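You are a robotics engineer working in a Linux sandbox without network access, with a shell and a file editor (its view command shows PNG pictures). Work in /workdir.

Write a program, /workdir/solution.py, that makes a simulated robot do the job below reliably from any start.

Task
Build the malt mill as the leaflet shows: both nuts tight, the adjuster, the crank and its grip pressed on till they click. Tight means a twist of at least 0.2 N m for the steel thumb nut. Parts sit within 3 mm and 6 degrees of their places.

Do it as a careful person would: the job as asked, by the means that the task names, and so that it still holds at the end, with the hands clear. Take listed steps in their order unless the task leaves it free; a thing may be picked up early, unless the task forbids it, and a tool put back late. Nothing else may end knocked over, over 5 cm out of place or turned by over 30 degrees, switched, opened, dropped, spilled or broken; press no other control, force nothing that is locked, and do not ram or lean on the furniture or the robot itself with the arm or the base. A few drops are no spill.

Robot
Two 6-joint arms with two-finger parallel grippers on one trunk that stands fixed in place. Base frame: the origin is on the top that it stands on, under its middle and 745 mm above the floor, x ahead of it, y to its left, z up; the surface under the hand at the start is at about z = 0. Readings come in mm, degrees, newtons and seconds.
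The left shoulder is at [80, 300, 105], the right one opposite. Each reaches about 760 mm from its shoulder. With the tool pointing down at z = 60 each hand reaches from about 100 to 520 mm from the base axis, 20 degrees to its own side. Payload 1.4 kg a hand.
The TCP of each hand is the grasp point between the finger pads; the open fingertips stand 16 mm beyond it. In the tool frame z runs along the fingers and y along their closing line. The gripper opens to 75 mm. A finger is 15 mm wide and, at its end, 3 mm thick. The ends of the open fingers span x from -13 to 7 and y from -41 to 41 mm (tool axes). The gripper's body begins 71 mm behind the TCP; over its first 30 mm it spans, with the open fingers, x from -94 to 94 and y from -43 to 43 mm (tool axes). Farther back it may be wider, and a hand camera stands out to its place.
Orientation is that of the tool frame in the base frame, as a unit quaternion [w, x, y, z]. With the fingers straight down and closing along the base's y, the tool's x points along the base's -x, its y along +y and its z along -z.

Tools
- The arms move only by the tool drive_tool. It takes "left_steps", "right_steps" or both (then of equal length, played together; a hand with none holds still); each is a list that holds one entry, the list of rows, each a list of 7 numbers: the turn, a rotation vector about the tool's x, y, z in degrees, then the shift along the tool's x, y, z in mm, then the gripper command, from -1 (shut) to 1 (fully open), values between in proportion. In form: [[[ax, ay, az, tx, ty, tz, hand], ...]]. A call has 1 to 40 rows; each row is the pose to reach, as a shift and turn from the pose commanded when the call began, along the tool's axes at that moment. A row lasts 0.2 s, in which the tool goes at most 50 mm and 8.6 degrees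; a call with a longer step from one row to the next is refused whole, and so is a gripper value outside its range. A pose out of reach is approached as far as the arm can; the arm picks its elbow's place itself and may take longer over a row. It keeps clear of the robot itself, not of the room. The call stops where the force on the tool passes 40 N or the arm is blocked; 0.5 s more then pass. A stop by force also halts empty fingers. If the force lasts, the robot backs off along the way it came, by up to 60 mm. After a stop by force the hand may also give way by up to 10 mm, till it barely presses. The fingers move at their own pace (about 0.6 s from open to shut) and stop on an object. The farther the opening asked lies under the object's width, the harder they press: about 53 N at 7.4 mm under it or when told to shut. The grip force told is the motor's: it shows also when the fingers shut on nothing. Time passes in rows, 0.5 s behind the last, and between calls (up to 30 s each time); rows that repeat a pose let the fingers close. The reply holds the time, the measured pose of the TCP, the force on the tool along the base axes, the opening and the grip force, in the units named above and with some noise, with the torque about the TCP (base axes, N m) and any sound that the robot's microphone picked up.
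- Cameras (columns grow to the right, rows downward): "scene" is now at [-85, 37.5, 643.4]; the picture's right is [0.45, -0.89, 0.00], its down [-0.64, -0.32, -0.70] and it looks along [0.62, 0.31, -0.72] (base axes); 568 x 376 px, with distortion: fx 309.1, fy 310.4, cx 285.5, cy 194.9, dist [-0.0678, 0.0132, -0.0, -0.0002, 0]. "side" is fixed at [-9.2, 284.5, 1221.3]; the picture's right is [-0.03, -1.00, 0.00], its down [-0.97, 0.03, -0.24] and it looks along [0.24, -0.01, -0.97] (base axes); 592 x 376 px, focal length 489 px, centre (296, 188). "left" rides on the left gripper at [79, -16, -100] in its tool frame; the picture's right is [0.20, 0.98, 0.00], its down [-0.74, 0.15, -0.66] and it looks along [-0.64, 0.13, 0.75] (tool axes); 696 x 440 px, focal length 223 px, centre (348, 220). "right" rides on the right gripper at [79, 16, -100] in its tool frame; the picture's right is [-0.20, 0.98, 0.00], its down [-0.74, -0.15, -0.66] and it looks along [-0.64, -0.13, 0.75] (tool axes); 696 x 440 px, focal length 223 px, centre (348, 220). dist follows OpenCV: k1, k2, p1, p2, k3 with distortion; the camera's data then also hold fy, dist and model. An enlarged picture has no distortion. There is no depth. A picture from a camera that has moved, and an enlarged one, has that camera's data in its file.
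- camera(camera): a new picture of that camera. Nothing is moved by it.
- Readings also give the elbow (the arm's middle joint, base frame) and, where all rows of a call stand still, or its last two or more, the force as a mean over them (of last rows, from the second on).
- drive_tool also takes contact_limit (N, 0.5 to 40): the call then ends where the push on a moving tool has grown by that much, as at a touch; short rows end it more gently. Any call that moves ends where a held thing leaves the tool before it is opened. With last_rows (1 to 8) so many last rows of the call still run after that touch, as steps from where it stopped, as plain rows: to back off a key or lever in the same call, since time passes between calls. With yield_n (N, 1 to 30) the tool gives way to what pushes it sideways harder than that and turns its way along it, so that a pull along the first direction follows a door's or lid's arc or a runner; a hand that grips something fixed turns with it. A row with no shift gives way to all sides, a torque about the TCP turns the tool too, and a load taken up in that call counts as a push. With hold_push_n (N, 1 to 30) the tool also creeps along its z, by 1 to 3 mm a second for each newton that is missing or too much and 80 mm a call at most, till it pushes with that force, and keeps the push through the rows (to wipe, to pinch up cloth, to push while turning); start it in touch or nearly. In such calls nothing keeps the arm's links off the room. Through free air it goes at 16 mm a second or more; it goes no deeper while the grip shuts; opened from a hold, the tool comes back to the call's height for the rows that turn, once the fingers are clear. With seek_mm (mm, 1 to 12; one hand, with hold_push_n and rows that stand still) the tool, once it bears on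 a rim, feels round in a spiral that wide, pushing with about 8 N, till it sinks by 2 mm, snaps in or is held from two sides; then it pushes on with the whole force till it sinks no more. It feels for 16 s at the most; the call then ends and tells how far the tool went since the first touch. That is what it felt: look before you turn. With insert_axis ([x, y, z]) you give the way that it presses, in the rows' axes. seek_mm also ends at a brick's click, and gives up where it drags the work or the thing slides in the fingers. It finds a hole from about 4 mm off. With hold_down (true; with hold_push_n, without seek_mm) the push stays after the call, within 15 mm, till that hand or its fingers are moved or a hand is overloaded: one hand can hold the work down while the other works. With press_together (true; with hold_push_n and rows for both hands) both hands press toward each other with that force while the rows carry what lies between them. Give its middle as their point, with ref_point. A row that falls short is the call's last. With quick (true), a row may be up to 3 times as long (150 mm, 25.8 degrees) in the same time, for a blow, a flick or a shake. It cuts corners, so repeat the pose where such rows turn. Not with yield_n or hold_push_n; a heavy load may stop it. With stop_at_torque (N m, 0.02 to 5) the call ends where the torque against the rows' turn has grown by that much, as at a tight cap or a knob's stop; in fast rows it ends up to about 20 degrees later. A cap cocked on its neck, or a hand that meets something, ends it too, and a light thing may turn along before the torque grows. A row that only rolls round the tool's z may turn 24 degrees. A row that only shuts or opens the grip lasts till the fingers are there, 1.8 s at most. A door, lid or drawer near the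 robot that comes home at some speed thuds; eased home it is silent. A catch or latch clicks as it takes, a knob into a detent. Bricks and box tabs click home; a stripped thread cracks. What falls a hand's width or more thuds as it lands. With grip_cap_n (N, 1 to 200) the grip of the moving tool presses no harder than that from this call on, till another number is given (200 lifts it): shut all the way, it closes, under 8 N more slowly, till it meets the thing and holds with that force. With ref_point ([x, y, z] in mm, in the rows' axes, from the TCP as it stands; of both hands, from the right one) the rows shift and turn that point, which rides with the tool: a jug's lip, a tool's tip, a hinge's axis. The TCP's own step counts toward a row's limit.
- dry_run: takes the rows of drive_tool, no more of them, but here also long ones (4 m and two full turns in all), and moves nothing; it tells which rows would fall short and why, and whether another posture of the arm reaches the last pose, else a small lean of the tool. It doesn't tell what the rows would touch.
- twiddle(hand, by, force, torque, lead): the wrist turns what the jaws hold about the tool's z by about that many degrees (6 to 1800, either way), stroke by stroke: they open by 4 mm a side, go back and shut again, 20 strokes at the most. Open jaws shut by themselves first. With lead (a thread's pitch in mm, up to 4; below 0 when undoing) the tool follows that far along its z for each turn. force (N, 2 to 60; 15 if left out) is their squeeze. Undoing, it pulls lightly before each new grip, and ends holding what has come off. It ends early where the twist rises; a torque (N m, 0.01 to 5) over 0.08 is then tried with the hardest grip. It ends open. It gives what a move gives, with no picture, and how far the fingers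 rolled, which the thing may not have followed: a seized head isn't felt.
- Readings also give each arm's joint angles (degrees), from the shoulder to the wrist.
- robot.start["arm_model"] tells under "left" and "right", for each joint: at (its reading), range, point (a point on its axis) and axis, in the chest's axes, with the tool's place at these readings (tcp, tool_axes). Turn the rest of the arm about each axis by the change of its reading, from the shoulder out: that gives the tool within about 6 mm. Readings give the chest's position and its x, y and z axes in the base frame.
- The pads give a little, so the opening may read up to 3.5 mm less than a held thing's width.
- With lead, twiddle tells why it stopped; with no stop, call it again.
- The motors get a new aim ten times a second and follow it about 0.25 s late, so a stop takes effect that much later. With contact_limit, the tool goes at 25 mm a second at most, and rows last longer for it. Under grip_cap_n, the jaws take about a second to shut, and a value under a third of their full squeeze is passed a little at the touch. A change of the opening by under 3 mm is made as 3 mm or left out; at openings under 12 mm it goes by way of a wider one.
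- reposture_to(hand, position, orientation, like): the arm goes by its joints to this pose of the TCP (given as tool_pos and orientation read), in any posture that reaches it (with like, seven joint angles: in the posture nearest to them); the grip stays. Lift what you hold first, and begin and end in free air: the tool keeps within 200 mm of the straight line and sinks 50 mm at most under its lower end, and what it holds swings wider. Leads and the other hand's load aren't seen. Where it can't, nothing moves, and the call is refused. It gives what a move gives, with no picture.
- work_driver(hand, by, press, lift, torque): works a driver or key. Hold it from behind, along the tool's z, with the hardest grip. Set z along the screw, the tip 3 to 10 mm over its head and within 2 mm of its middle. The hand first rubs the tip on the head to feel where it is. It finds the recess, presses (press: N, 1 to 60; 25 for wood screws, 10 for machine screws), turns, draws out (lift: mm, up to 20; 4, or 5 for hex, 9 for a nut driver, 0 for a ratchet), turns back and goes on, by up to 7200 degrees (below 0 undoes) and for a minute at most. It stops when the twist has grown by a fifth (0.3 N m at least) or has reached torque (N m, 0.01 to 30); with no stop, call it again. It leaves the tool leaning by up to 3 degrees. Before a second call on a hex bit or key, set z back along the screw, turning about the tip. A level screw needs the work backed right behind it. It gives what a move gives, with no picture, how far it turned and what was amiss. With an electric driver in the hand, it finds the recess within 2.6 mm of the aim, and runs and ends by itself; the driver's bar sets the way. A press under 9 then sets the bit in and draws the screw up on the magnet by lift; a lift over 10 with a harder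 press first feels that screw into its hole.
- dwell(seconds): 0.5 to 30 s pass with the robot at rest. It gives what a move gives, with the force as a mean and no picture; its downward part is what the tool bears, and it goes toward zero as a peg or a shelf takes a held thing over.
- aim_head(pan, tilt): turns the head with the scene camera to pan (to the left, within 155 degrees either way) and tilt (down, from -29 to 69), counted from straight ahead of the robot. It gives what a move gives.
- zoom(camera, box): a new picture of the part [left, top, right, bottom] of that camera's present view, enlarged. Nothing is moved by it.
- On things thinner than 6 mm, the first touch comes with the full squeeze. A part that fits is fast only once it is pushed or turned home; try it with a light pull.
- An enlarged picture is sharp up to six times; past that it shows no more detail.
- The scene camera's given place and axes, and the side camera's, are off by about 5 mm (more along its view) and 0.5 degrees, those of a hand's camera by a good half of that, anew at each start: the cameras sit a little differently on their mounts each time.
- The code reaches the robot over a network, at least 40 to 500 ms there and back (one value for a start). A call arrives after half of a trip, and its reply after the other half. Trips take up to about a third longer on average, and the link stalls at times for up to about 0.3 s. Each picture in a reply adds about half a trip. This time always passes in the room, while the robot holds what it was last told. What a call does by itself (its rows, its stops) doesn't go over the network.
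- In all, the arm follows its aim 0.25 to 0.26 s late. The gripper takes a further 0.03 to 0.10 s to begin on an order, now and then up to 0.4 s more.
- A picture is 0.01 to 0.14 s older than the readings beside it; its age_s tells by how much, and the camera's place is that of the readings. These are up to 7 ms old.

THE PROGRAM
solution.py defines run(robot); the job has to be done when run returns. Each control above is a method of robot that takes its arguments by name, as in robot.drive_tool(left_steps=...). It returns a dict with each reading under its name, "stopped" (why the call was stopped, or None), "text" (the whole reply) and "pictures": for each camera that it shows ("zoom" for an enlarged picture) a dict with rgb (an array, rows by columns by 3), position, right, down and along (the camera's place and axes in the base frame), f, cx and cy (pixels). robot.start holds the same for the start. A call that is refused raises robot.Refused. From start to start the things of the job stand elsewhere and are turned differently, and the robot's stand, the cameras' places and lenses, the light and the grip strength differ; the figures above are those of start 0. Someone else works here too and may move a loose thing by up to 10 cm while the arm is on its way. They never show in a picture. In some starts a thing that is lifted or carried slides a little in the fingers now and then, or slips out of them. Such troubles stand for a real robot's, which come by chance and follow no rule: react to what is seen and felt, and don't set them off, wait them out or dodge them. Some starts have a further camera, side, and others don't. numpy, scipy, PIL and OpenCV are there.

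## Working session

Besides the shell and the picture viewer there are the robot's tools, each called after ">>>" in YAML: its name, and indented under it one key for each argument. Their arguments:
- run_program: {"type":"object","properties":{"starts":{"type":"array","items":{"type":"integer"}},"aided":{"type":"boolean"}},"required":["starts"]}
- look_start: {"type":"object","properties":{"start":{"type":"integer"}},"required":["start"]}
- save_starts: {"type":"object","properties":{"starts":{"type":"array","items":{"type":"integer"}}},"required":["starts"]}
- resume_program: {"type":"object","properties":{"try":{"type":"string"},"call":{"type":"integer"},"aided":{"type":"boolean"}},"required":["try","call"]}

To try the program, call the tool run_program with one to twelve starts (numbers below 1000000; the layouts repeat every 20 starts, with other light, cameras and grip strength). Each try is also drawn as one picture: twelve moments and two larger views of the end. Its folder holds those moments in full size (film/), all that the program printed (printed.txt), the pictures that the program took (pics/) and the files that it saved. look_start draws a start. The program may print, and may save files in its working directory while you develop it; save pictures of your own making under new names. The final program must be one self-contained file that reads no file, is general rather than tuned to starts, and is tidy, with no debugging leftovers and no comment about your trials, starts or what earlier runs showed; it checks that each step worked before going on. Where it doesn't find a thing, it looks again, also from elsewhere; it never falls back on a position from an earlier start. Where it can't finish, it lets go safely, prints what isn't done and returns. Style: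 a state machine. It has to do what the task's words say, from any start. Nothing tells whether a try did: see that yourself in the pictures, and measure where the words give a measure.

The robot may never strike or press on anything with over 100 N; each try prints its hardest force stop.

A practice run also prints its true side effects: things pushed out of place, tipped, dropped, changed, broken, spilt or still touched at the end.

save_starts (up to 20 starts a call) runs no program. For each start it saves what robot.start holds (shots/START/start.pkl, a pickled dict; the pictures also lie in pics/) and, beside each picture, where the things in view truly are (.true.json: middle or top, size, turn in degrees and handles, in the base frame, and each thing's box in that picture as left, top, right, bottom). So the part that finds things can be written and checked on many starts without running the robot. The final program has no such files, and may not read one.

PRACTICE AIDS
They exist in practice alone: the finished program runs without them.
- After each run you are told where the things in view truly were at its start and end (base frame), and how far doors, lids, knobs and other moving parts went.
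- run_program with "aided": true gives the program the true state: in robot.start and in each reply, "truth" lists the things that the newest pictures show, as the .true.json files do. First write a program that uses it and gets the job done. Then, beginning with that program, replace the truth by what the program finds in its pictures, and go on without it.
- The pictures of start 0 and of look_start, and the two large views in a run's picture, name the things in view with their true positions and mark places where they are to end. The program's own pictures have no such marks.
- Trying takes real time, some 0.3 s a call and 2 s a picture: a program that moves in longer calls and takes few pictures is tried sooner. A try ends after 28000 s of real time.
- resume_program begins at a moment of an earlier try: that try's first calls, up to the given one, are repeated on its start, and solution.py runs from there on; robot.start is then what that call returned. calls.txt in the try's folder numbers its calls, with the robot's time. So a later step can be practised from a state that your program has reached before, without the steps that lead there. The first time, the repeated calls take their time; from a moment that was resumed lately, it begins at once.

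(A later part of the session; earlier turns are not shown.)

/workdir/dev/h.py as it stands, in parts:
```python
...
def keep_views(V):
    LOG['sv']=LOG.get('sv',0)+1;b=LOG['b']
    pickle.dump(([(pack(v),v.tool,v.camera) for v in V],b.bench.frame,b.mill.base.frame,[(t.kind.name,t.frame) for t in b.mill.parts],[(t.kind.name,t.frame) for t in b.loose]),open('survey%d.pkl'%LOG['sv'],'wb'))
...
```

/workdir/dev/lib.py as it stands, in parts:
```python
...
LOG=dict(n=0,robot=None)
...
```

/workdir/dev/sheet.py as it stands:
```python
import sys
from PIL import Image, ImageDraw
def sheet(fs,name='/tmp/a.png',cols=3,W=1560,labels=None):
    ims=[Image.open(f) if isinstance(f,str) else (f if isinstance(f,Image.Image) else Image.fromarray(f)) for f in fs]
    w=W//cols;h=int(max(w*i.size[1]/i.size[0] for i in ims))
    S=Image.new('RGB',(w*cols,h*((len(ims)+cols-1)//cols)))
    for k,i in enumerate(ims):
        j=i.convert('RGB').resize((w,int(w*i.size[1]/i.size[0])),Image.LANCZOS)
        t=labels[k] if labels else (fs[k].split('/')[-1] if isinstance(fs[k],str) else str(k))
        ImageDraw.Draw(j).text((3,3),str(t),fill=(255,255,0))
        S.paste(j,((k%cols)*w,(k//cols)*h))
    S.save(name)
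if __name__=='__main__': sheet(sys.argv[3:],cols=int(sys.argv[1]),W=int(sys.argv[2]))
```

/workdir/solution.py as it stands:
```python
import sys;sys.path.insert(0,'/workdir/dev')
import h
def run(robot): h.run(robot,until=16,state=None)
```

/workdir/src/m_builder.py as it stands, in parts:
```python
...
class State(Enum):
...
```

View /tmp/a.png

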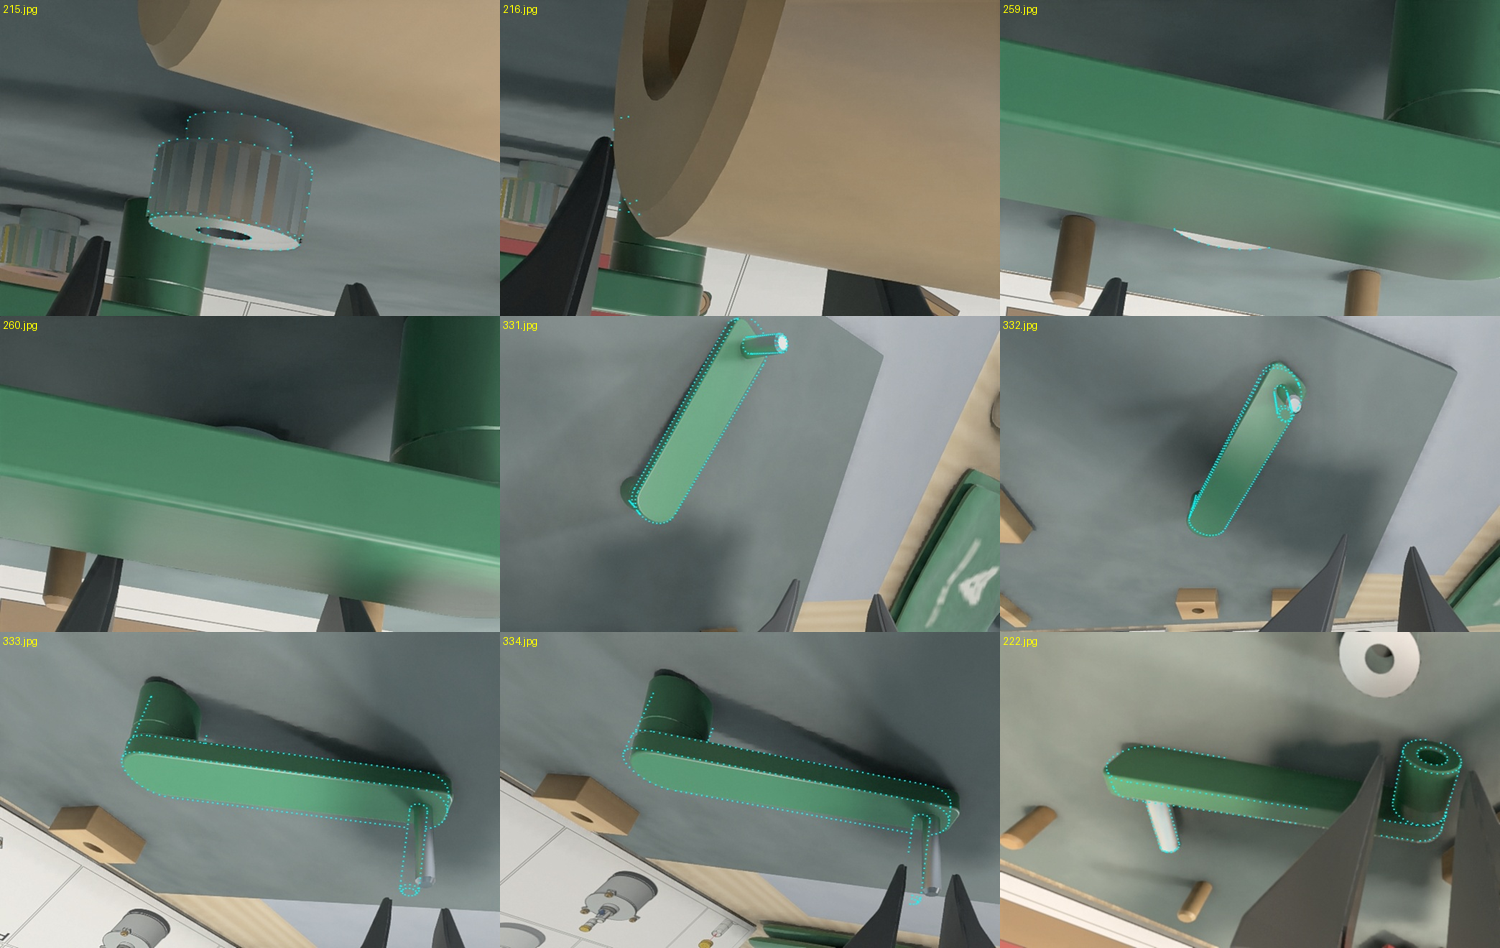

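```bash
cd /workdir; grep -h ROBOT runs/026_*/log.txt | sed 's/@.*//; s/[0-9.]\+/N/g' | sort | uniq -c | sort -rn | head; sed -n '12,36p' runs/026_start113/log.txt | cut -c1-130; echo; sed -n '162,190p' runs/026_start109/log.txt | cut -c1-130
```

```text
      9 ROBOT drive_tool heard: snap 
STATE RECOVER t=210 cpu=54 @79
STATE REGAIN t=214 cpu=0 @81
search [6.4 6.4 6.4 6.4] #7 @83
mill 0.59 [ 0.1 -0.  0.1 0.  0.6 -1.6] #8 @85
STATE INSPECT t=223 cpu=1 @85
study bush bush 0.90 [ 0.1 0.  3.  0. -0.5 0.2] #9 #10 @90
STATE GRASP t=231 cpu=3 @90
PLAN 0 bush 18.51 22 32 tilt-30/-105 z36 tilt-29/-78 z60 True @90
sight bush 0.58 0.58 [ 0. -0. -0. -0.6 0.3 1.4] #11 @92
sight bush 0.58 0.57 [ 0. -0. -0. -0.3 -0.2 1.1] #12 @95
sight bush 0.56 0.55 [ 0. -0. -0. -0.5 -0.3 0.8] #13 @98
miss [-0.3 0.2 0.3] [ 0.1 -0.3 -0.6] 32.00 @98
shut 19.90 54.20 [ 0.4 -0.2 -1.1] @99
lifted [-0.9 0.9 -4.5] [-0.4 -0.4 -0.9] @101
held 0.58 0.58 [ 0.2 -0.1 -0.1 -0.3 -0.1 -0.8] 19.90 #14 @102
STATE INSERT t=255 cpu=4 @102
held 0.56 0.55 [ 0. -0.2 -0. -0. -0. -0.1] 19.90 #15 @104
held 0.47 0.47 [-0.  0.5 0.  0.  0.  0.1] 19.90 #16 #17 @107
offset 0.63 [ 0.1 -0.1 -0. -0.6 -0.5 0.5] #18 #19 @107
go 12 (0, 0, 0) [0. 0. 0.] [-0.1 0.2 -0. ] 0.00 0 @108
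go 7.00 (0, 0, 0) [-0.1 0.1 0. ] [ 0.6 -0.4 1.6] -0.10 0 @109
go 2.00 (0, 0, 0) [-0.1 0.1 0. ] [ 1. -0.  4.9] 3.80 0 @110
go 10.89 (0, 0, 0) [-0.1 0.1 0. ] [-0.4 -0.5 -1.8] -0.50 0 @111
go 9.89 (0, 0, 0) [-0.1 0.1 0. ] [-0. -0.2 0.3] 0.00 0 @112
go 4.89 (0, 0, 0) [-0.1 -0.  0. ] [-0.  0.  2.2] 3.00 0 @113

STATE INSPECT t=692 cpu=0 @291
study ring ring 0.92 [ 2.3 2.3 -1.  0.6 0.8 -1. ] #86 #87 @296
STATE GRASP t=702 cpu=3 @296
PLAN 5 ring 18.77 23 33 tilt-14/-86 z24 tilt-60/-149 z140 True @296
sight ring 0.50 0.48 [ 0.1 0.1 -0.1 -1.2 0.4 0.5] #88 @298
sight ring 0.53 0.44 [-0.5 0.2 -0.2 -0.6 -0.4 1.3] #89 @302
sight ring 0.38 0.39 [-0.  0.1 -0.1 -0.6 0.9 0.3] #90 @306
miss [ 0.1 1.9 -0.1] [-0.1 -0.7 -0.9] 32.60 @306
shut 20.30 53.10 [ 0.  0.4 -1.7] @307
lifted [-0.9 -1.6 -3.2] [ 0. -0.2 0.7] @309
held 0.42 0.42 [-0.4 -1.5 0.9 3.4 -0.1 -5. ] 20.30 #91 @310
STATE INSERT t=732 cpu=3 @310
replanned [ 0. -2.  0.9 2.1 -0.2 -4.7] 5.51 @310
held 0.41 0.39 [ 0.6 0.4 -0.9 -0. -0.1 -0. ] 20.30 #92 @312
held 0.49 0.52 [-0.3 1.6 0.4 0.9 -0.6 -0.8] 20.30 #93 #94 @315
offset 0.37 [ 0. -0.  0.3 -1.  0.3 0.7] #95 #96 @315
sway 0.53 [ 0.5 0.2 -0. ] #97 @315
go 44 (0, 0, 0) [0. 0. 0.] [-0.8 0.1 0.7] 0.40 0 @316
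go 44 (0, 0, 0) [-0.5 0.  0. ] [-0.5 -0.1 0.3] 0.20 0 @317
go 39.00 (0, 0, 0) [-0.9 -0.  0. ] [1.5 0.3 2.3] 1.90 0 @318
go 34.00 (0, 0, 0) [-0.9 -0.  0. ] [ 4.7 -0.1 7.3] 2.00 0 @319
go 45.00 (0, 0, 0) [-0.9 -0.  0. ] [ 1.  1. -1.3] -0.50 0 @320
go 44 (0, 0, 0) [-0.9 -0.  0. ] [1.9 0.8 0.2] 0.60 0 @321
go 44 (0, 0, 0) [0.4 0.6 0. ] [-0.6 -0. -0.2] 0.20 0 @322
go 39.00 (0, 0, 0) [0. 0.6 0. ] [ 0.9 -0.5 2.2] 1.50 0 @323
go 34.00 (0, 0, 0) [0. 0.6 0. ] [ 3.7 -1.3 7.3] 2.70 0 @324
go 19.00 (0, 0, 0) [0. 0.6 0. ] [11.9 -1.1 22.3] 4.80 0 @325
go 45.00 (0, 0, 0) [0. 0.6 0. ] [ 0.5 1.1 -0.8] -1.10 0 @326
held 0.51 0.52 [-0.1 -0.4 0.1 0.6 -0.2 -0.9] 20.20 #98 #99 @328
```

```bash
cd /workdir; R=runs/026_start113/ov; S=runs/026_start109/ov; python3 dev/sheet.py 3 1650 $R/017.jpg $R/019.jpg $R/021.jpg $S/090.jpg $S/094.jpg $S/099.jpg; sed -n '37,75p' runs/026_start113/log.txt | awk '{printf "%s | ", substr($0,1,75)}'; echo; sed -n '143,175p' runs/026_start113/log.txt | grep -E "PLAN|held|go " | cut -c1-110
```

```text
go -0.11 (0, 0, 0) [-0.1 -0.  0. ] [ 1.1 -0.5 6.3] 5.40 0 @114 | go 10.15 (0, 0, 0) [-0.1 -0.  0. ] [-0.4 0.5 -1.6] -1.20 0 @115 | held 0.51 0.51 [ 0.  0.4 -0. -0. -0. -0.1] 19.90 #20 #21 @117 | offset 0.65 [ 0.1 -0.  0.2 -1.  0.5 0.7] #22 #23 @117 | go 9.15 (0, 0, 0) [-0.1 -0.  0. ] [0.2 0.1 1.5] -0.80 0 @118 | go 4.15 (0, 0, 0) [0. 0.1 0. ] [ 0.2 -0.8 2.2] 0.80 0 @119 | go -0.85 (0, 0, 0) [0. 0.1 0. ] [ 0.9 -0.7 6.9] 5.00 0 @120 | go 10.01 (0, 0, 0) [0. 0.1 0. ] [-0.2 -1. -1. ] 0.60 0 @121 | go 9.01 [1.3 0. 0. ] [0. 0.1 0. ] [ 0.4 -0.7 1.7] 0.40 0 @122 | go 9.01 [1.3 0. 0. ] [ 0.4 -0.4 0. ] [ 0.1 -0.2 1.6] 0.10 0 @123 | go 4.01 [1.3 0. 0. ] [ 0.4 -0.6 0. ] [ 0.5 -0.8 4.6] 4.50 0 @124 | go 12.61 [1.3 0. 0. ] [ 0.4 -0.6 0. ] [-1.9 -0.9 -2.8] -0.60 0 @125 | go 11.61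 [-1.3 0.  0. ] [ 0.4 -0.6 0. ] [ 0.3 -0.9 -0.5] -1.40 0 @126 | go 11.61 [-1.3 0.  0. ] [ 0.6 -1.2 0. ] [ 0.3 -0.9 -0.5] -0.30 0 @127 | go 11.61 [-1.3 0.  0. ] [ 0.8 -1.8 0. ] [ 0.1 -0.6 -0.2] 0.30 0 @128 | go 6.61 [-1.3 0.  0. ] [ 0.9 -2.2 0. ] [0.7 0. 3.1] 2.80 0 @129 | go 1.61 [-1.3 0.  0. ] [ 0.9 -2.2 0. ] [1.4 0.3 7.7] 7.10 0 @130 | go 13.00 [-1.3 0.  0. ] [ 0.9 -2.2 0. ] [ 0.4 0.7 -0.6] -1.60 0 @131 | go 12 [0.7 1.1 0. ] [ 0.9 -2.2 0. ] [-0.5 0.5 0.6] 0.40 0 @132 | go 12 [0.7 1.1 0. ] [ 0.5 -1.9 0. ] [-0.  0.7 0.1] 0.00 0 @133 | go 12 [0.7 1.1 0. ] [ 0.5 -1.3 0. ] [-0.7 0.6 0.5] -0.50 0 @134 | go 7.00 [0.7 1.1 0. ] [ 0. -0.9 0. ] [0.4 0.8 2.7] 3.20 0 @135 | go 2.00 [0.7 1.1 0. ] [ 0. -0.9 0. ] [0.8 0.9 7.5] 7.20 0 @136 | go 13.00 [0.7 1.1 0. ] [ 0. -0.9 0. ] [-1.  1.3 -1.1] -0.60 0 @137 | go 12 [-0.7 -1.1 0. ] [ 0. -0.9 0. ] [0.3 1.9 0.4] -0.80 0 @138 | go 12 [-0.7 -1.1 0. ] [0.2 0.4 0. ] [-0.3 1.5 -0.4] 0.20 0 @139 | go 12 [-0.7 -1.1 0. ] [-0.  1.5 0. ] [ 0.2 -0.2 1. ] -0.10 0 @140 | go 7.00 [-0.7 -1.1 0. ] [0.1 1.3 0. ] [ 1.1 -0.1 2.2] 0.70 0 @141 | go 2.00 [-0.7 -1.1 0. ] [0.1 1.3 0. ] [ 1.3 -0.7 3.4] 1.20 0 @142 | go -3.00 [-0.7 -1.1 0. ] [0.1 1.3 0. ] [ 2.1 -0.1 7.6] 4.40 0 @143 | go 8.57 [-0.7 -1.1 0. ] [0.1 1.3 0. ] [ 0.8 0.1 -0.2] -0.50 0 @144 | go 7.57 [-0.6 1.1 0. ] [0.1 1.3 0. ] [ 1. -1.8 2. ] 0.50 0 @145 | go 7.57 [-0.6 1.1 0. ] [0.9 0.1 0. ] [ 0.5 -0.1 2. ] 2.20 0 @146 | go 2.57 [-0.6 1.1 0. ] [1.2 0. 0. ] [ 1.2 -0.  6.6] 4.60 0 @147 | go -2.43 [-0.6 1.1 0. ] [1.2 0. 0. ] [ 1.4 0. 11.5] 7.80 0 @148 | go 13.00 [-0.6 1.1 0. ] [1.2 0. 0. ] [-0.5 0.6 -1.1] -0.50 0 @149 | go 12 [ 0.7 -1.1 0. ] [1.2 0. 0. ] [-1.  1.5 1.4] -0.80 0 @150 | go 12 [ 0.7 -1.1 0. ] [0.5 1.1 0. ] [-0.4 0.4 1.2] -0.60 0 @151 | go 7.00 [ 0.7 -1.1 0. ] [0.2 1.3 0. ] [0.3 0.1 2.1] 0.80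 0 @152 | 
held 0.58 0.58 [-0.3 -0.1 0.2 0.2 0.1 -0.2] 19.50 #28 @221
PLAN 0 bush 16.24 22 32 tilt-1/131 z37 tilt0/137 z61 True @236
held 0.63 0.63 [ 1.1 1.2 -0.  0.4 -0.2 -0.6] 19.90 #36 @247
held 0.63 0.63 [ 0.3 0.2 -0.  0.1 -0.1 -0.1] 19.90 #37 @249
held 0.60 0.60 [ 0.1 0.4 0.  0.2 -0. -0.2] 19.90 #38 #39 @252
go 12 (0, 0, 0) [0. 0. 0.] [ 0.1 -1.4 -0. ] -0.20 0 @253
go 12 (0, 0, 0) [ 0.1 -1.  0. ] [-0.3 -1.1 0.5] 0.60 0 @254
go 12 (0, 0, 0) [-0.1 -1.8 0. ] [0.5 0.3 0.3] -0.10 0 @255
go 7.00 (0, 0, 0) [ 0.3 -1.5 0. ] [0.5 0.8 2.1] 2.20 0 @256
go 2.00 (0, 0, 0) [ 0.3 -1.5 0. ] [0.2 0.5 0.5] -1.00 0 @257
go -3.00 (0, 0, 0) [ 0.3 -1.5 0. ] [-0.1 0.2 3.6] 3.90 0 @258
```

View /tmp/a.png

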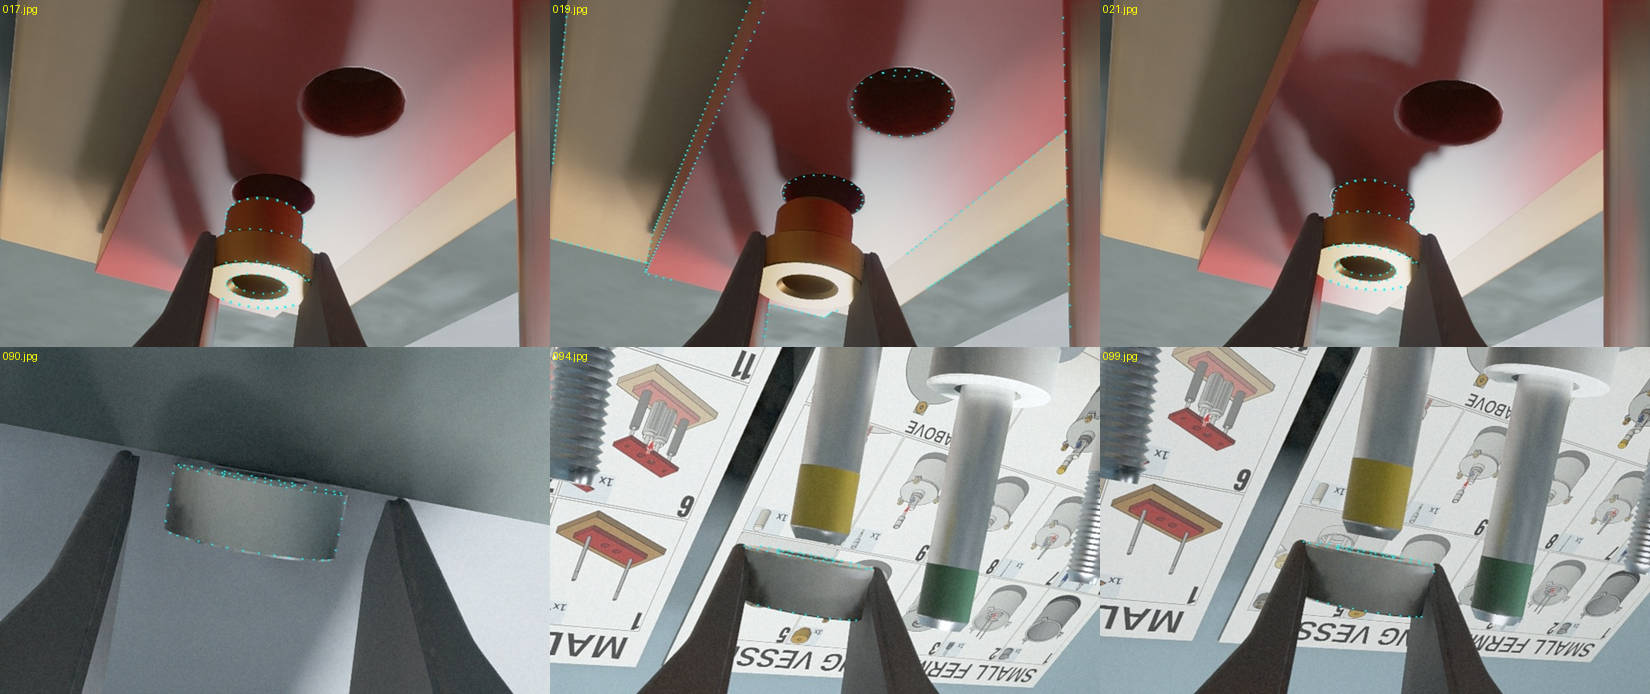

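```bash
cd /workdir; cp -r src /tmp/src_ctx6
cat >> dev/h.py <<'E'
class Enough(Exception): pass
class Views(Builder):
    def advance(self):
        def stop(V): keep_views(V);raise Enough
        LOG['views']=stop
        try: super().advance()
        except Enough: self.state=State.DONE
E
CLS=Views ./go 16; cat solution.py; cat dev/t13.py
```

```text
import sys;sys.path.insert(0,'/workdir/dev')
import h
def run(robot): h.run(robot,until=16,state=None,cls=h.Views)
from lib import *
for s in map(int,sys.argv[1:]):
    V,c,B=survey_data(s);bench=B@turn(2,-90)@shift([45,0,-41.6]);base=Thing(BASE,B);T=true_parts(s,bench);t0=time.time()
    bench=refine(BENCH.shape,bench,V[12:],[.01,.01,.5,3,3,.01],(4,2.5,1.5,1,.6)).frame
    known=[base,Thing(BENCH,bench)]+surroundings(bench);wanted=[k for k in PARTS for _ in range(k.count)];o=[];spent=[]
    for n in range(3):
      if wanted:
        P=find_parts(wanted,Sweep(V,bench[:3,3]-[330,490,0],bench[:3,3]+[250,530,0],known,(0,12,26)),spent,3+4*n);o.append('|| %.0fs'%(time.time()-t0))
        for f in P:
            p=f.thing;d,t=min((length(p.middle()-c),t) for k,c,t in T if k is p.kind);tl=angle_between(p.frame[:3,2],UP)
            bad=d>5.5 or (abs(tl-t)>12 and not p.kind.reversible)
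            if bad or f.score<.8 or n: o.append('%s %.2f'%(p.kind.name[:5],f.score)+(' BAD(%.0f %.0f/%.0f %s)'%(d,tl,t,p.middle().round()) if bad else ''))
            if bad: spent.append(p)
            else: known.append(p);wanted.remove(p.kind)
    print(s,', '.join(o),'MISSING',[k.name for k in wanted],flush=True)
```

>>> run_program:
  starts: [200,201,202,203,204]

```text
start 200: the program ran to its end; ended at 137 s after 63 calls; force stops 0; side effects: none; picture: runs/027_start200/film.png
truly, at the start (base frame, mm): bronze bush middle [223.0, 427.0, 20.0], turned -158.0 degrees; bronze bush middle [282.0, 721.0, 8.0], turned 109.0 degrees; bronze bush middle [157.0, 257.0, 8.0], turned -17.0 degrees; bronze bush middle [346.0, 723.0, 8.0], turned 170.0 degrees; long drive roller middle [510.0, 682.0, 28.0], turned 155.0 degrees; short idler roller middle [441.0, 705.0, 66.0], turned -70.0 degrees; white thrust ring middle [212.0, 591.0, 17.0], turned -49.0 degrees; black spacer tube middle [470.0, 150.0, 59.0], turned -90.0 degrees; white thrust ring middle [394.0, 576.0, 17.0], turned -33.0 degrees; black spacer tube middle [470.0, 80.0, 59.0], turned -90.0 degrees; red end plate middle [460.0, 320.0, 27.0], turned -90.0 degrees; steel thumb nut middle [315.0, 142.0, 20.0], turned -142.0 degrees; steel thumb nut middle [416.0, 3.0, 20.0], turned 116.0 degrees; yellow gap adjuster middle [280.0, 96.0, 20.0], turned -120.0 degrees; green crank middle [385.0, 152.0, 23.0], turned 121.0 degrees; wooden crank grip middle [210.0, 152.0, 23.0], turned -42.0 degrees
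truly, at the end (base frame, mm): bronze bush middle [223.0, 427.0, 20.0], turned -158.0 degrees; bronze bush middle [282.0, 721.0, 8.0], turned 109.0 degrees; bronze bush middle [157.0, 257.0, 8.0], turned -17.0 degrees; bronze bush middle [346.0, 723.0, 8.0], turned 170.0 degrees; long drive roller middle [510.0, 682.0, 28.0], turned 155.0 degrees; short idler roller middle [441.0, 705.0, 66.0], turned -70.0 degrees; white thrust ring middle [212.0, 591.0, 17.0], turned -49.0 degrees; black spacer tube middle [470.0, 150.0, 59.0], turned -90.0 degrees; white thrust ring middle [394.0, 576.0, 17.0], turned -33.0 degrees; black spacer tube middle [470.0, 80.0, 59.0], turned -90.0 degrees; red end plate middle [460.0, 320.0, 27.0], turned -90.0 degrees; steel thumb nut middle [315.0, 142.0, 20.0], turned -142.0 degrees; steel thumb nut middle [416.0, 3.0, 20.0], turned 116.0 degrees; yellow gap adjuster middle [280.0, 96.0, 20.0], turned -120.0 degrees; green crank middle [385.0, 152.0, 23.0], turned 121.0 degrees; wooden crank grip middle [210.0, 152.0, 23.0], turned -42.0 degrees

start 201: the program ran to its end; ended at 128 s after 63 calls; force stops 0; side effects: none; picture: runs/027_start201/film.png
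truly, at the start (base frame, mm): bronze bush middle [210.0, 488.0, 20.0], turned -38.0 degrees; bronze bush middle [226.0, 380.0, 20.0], turned -32.0 degrees; bronze bush middle [373.0, 532.0, 20.0], turned -87.0 degrees; bronze bush middle [275.0, 613.0, 20.0], turned -130.0 degrees; long drive roller middle [467.0, 652.0, 28.0], turned -101.0 degrees; short idler roller middle [473.0, 461.0, 28.0], turned 67.0 degrees; white thrust ring middle [230.0, 720.0, 5.0], turned 90.0 degrees; black spacer tube middle [470.0, 150.0, 59.0], turned -90.0 degrees; white thrust ring middle [182.0, 756.0, 5.0], turned -113.0 degrees; black spacer tube middle [470.0, 80.0, 59.0], turned -90.0 degrees; red end plate middle [460.0, 320.0, 27.0], turned -90.0 degrees; steel thumb nut middle [311.0, 175.0, 20.0], turned 19.0 degrees; steel thumb nut middle [292.0, 22.0, 20.0], turned 43.0 degrees; yellow gap adjuster middle [285.0, 76.0, 20.0], turned -177.0 degrees; green crank middle [385.0, 117.0, 23.0], turned 62.0 degrees; wooden crank grip middle [429.0, -88.0, 11.0], turned 33.0 degrees
truly, at the end (base frame, mm): bronze bush middle [210.0, 488.0, 20.0], turned -38.0 degrees; bronze bush middle [226.0, 380.0, 20.0], turned -32.0 degrees; bronze bush middle [373.0, 532.0, 20.0], turned -87.0 degrees; bronze bush middle [275.0, 613.0, 20.0], turned -130.0 degrees; long drive roller middle [467.0, 652.0, 28.0], turned -101.0 degrees; short idler roller middle [473.0, 461.0, 28.0], turned 67.0 degrees; white thrust ring middle [230.0, 720.0, 5.0], turned 90.0 degrees; black spacer tube middle [470.0, 150.0, 59.0], turned -90.0 degrees; white thrust ring middle [182.0, 756.0, 5.0], turned -113.0 degrees; black spacer tube middle [470.0, 80.0, 59.0], turned -90.0 degrees; red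 end plate middle [460.0, 320.0, 27.0], turned -90.0 degrees; steel thumb nut middle [311.0, 175.0, 20.0], turned 19.0 degrees; steel thumb nut middle [292.0, 22.0, 20.0], turned 43.0 degrees; yellow gap adjuster middle [285.0, 76.0, 20.0], turned -177.0 degrees; green crank middle [385.0, 117.0, 23.0], turned 62.0 degrees; wooden crank grip middle [429.0, -88.0, 11.0], turned 33.0 degrees

start 202: the program ran to its end; ended at 125 s after 64 calls; force stops 0; side effects: none; picture: runs/027_start202/film.png
truly, at the start (base frame, mm): bronze bush middle [215.0, 726.0, 8.0], turned -75.0 degrees; bronze bush middle [302.0, 451.0, 20.0], turned -155.0 degrees; bronze bush middle [391.0, 505.0, 20.0], turned -126.0 degrees; bronze bush middle [298.0, 498.0, 20.0], turned 162.0 degrees; long drive roller middle [467.0, 640.0, 28.0], turned 93.0 degrees; short idler roller middle [444.0, 699.0, 66.0], turned -112.0 degrees; white thrust ring middle [229.0, 456.0, 17.0], turned -12.0 degrees; black spacer tube middle [470.0, 150.0, 59.0], turned -90.0 degrees; black spacer tube middle [470.0, 80.0, 59.0], turned -90.0 degrees; red end plate middle [460.0, 320.0, 27.0], turned -90.0 degrees; steel thumb nut middle [297.0, 129.0, 20.0], turned -64.0 degrees; steel thumb nut middle [334.0, 185.0, 20.0], turned -38.0 degrees; yellow gap adjuster middle [299.0, 43.0, 20.0], turned 152.0 degrees; green crank middle [399.0, 80.0, 23.0], turned -69.0 degrees; wooden crank grip middle [154.0, 11.0, 11.0], turned 167.0 degrees; sugar drops carton middle [365.0, -270.0, 11.0], turned -86.0 degrees
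truly, at the end (base frame, mm): bronze bush middle [215.0, 726.0, 8.0], turned -75.0 degrees; bronze bush middle [302.0, 451.0, 20.0], turned -155.0 degrees; bronze bush middle [391.0, 505.0, 20.0], turned -126.0 degrees; bronze bush middle [298.0, 498.0, 20.0], turned 162.0 degrees; long drive roller middle [467.0, 640.0, 28.0], turned 93.0 degrees; short idler roller middle [444.0, 699.0, 66.0], turned -112.0 degrees; white thrust ring middle [229.0, 456.0, 17.0], turned -12.0 degrees; black spacer tube middle [470.0, 150.0, 59.0], turned -90.0 degrees; white thrust ring middle [301.0, 711.0, 5.0], turned -116.0 degrees; black spacer tube middle [470.0, 80.0, 59.0], turned -90.0 degrees; red end plate middle [460.0, 320.0, 27.0], turned -90.0 degrees; steel thumb nut middle [297.0, 129.0, 20.0], turned -64.0 degrees; steel thumb nut middle [334.0, 185.0, 20.0], turned -38.0 degrees; yellow gap adjuster middle [299.0, 43.0, 20.0], turned 152.0 degrees; green crank middle [399.0, 80.0, 23.0], turned -69.0 degrees; wooden crank grip middle [154.0, 11.0, 11.0], turned 167.0 degrees

start 203: the program ran to its end; ended at 126 s after 63 calls; force stops 0; side effects: none; picture: runs/027_start203/film.png
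truly, at the start (base frame, mm): bronze bush middle [241.0, 516.0, 20.0], turned -69.0 degrees; bronze bush middle [332.0, 481.0, 20.0], turned -114.0 degrees; bronze bush middle [391.0, 474.0, 20.0], turned 29.0 degrees; bronze bush middle [390.0, 685.0, 20.0], turned 36.0 degrees; long drive roller middle [393.0, 425.0, 32.0], turned 141.0 degrees; short idler roller middle [478.0, 673.0, 28.0], turned 100.0 degrees; white thrust ring middle [343.0, 763.0, 5.0], turned -33.0 degrees; black spacer tube middle [470.0, 150.0, 59.0], turned -90.0 degrees; white thrust ring middle [213.0, 461.0, 17.0], turned 104.0 degrees; black spacer tube middle [470.0, 80.0, 59.0], turned -90.0 degrees; red end plate middle [460.0, 320.0, 27.0], turned -90.0 degrees; steel thumb nut middle [292.0, 182.0, 20.0], turned 106.0 degrees; steel thumb nut middle [294.0, 105.0, 20.0], turned 3.0 degrees; yellow gap adjuster middle [287.0, 50.0, 20.0], turned 76.0 degrees; green crank middle [380.0, 35.0, 46.0], turned -25.0 degrees; wooden crank grip middle [444.0, -36.0, 23.0], turned -120.0 degrees
truly, at the end (base frame, mm): bronze bush middle [241.0, 516.0, 20.0], turned -69.0 degrees; bronze bush middle [332.0, 481.0, 20.0], turned -114.0 degrees; bronze bush middle [391.0, 474.0, 20.0], turned 29.0 degrees; bronze bush middle [390.0, 685.0, 20.0], turned 36.0 degrees; long drive roller middle [393.0, 425.0, 32.0], turned 141.0 degrees; short idler roller middle [478.0, 673.0, 28.0], turned 100.0 degrees; white thrust ring middle [343.0, 763.0, 5.0], turned -33.0 degrees; black spacer tube middle [470.0, 150.0, 59.0], turned -90.0 degrees; white thrust ring middle [213.0, 461.0, 17.0], turned 104.0 degrees; black spacer tube middle [470.0, 80.0, 59.0], turned -90.0 degrees; red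 end plate middle [460.0, 320.0, 27.0], turned -90.0 degrees; steel thumb nut middle [292.0, 182.0, 20.0], turned 106.0 degrees; steel thumb nut middle [294.0, 105.0, 20.0], turned 3.0 degrees; yellow gap adjuster middle [287.0, 50.0, 20.0], turned 76.0 degrees; green crank middle [380.0, 35.0, 46.0], turned -25.0 degrees; wooden crank grip middle [444.0, -36.0, 23.0], turned -120.0 degrees

start 204: the program ran to its end; ended at 114 s after 63 calls; force stops 0; side effects: none; picture: runs/027_start204/film.png
truly, at the start (base frame, mm): bronze bush middle [201.0, 704.0, 8.0], turned -104.0 degrees; bronze bush middle [303.0, 452.0, 20.0], turned 117.0 degrees; bronze bush middle [287.0, 676.0, 20.0], turned 103.0 degrees; bronze bush middle [297.0, 633.0, 20.0], turned 64.0 degrees; long drive roller middle [477.0, 645.0, 28.0], turned 97.0 degrees; short idler roller middle [448.0, 699.0, 66.0], turned -28.0 degrees; white thrust ring middle [404.0, 479.0, 17.0], turned 121.0 degrees; black spacer tube middle [470.0, 150.0, 59.0], turned -90.0 degrees; white thrust ring middle [355.0, 460.0, 17.0], turned -68.0 degrees; black spacer tube middle [470.0, 80.0, 59.0], turned -90.0 degrees; red end plate middle [460.0, 320.0, 27.0], turned -90.0 degrees; steel thumb nut middle [292.0, 172.0, 20.0], turned -104.0 degrees; steel thumb nut middle [411.0, 112.0, 20.0], turned 103.0 degrees; yellow gap adjuster middle [330.0, 20.0, 20.0], turned -143.0 degrees; green crank middle [370.0, 80.0, 46.0], turned 90.0 degrees; wooden crank grip middle [208.0, 70.0, 24.0], turned 176.0 degrees
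truly, at the end (base frame, mm): bronze bush middle [201.0, 704.0, 8.0], turned -104.0 degrees; bronze bush middle [303.0, 452.0, 20.0], turned 117.0 degrees; bronze bush middle [287.0, 676.0, 20.0], turned 103.0 degrees; bronze bush middle [297.0, 633.0, 20.0], turned 64.0 degrees; long drive roller middle [477.0, 645.0, 28.0], turned 97.0 degrees; short idler roller middle [448.0, 699.0, 66.0], turned -28.0 degrees; white thrust ring middle [404.0, 479.0, 17.0], turned 121.0 degrees; black spacer tube middle [470.0, 150.0, 59.0], turned -90.0 degrees; white thrust ring middle [355.0, 460.0, 17.0], turned -68.0 degrees; black spacer tube middle [470.0, 80.0, 59.0], turned -90.0 degrees; red end plate middle [460.0, 320.0, 27.0], turned -90.0 degrees; steel thumb nut middle [292.0, 172.0, 20.0], turned -104.0 degrees; steel thumb nut middle [411.0, 112.0, 20.0], turned 103.0 degrees; yellow gap adjuster middle [330.0, 20.0, 20.0], turned -143.0 degrees; green crank middle [370.0, 80.0, 46.0], turned 90.0 degrees; wooden crank grip middle [208.0, 70.0, 24.0], turned 176.0 degrees
```

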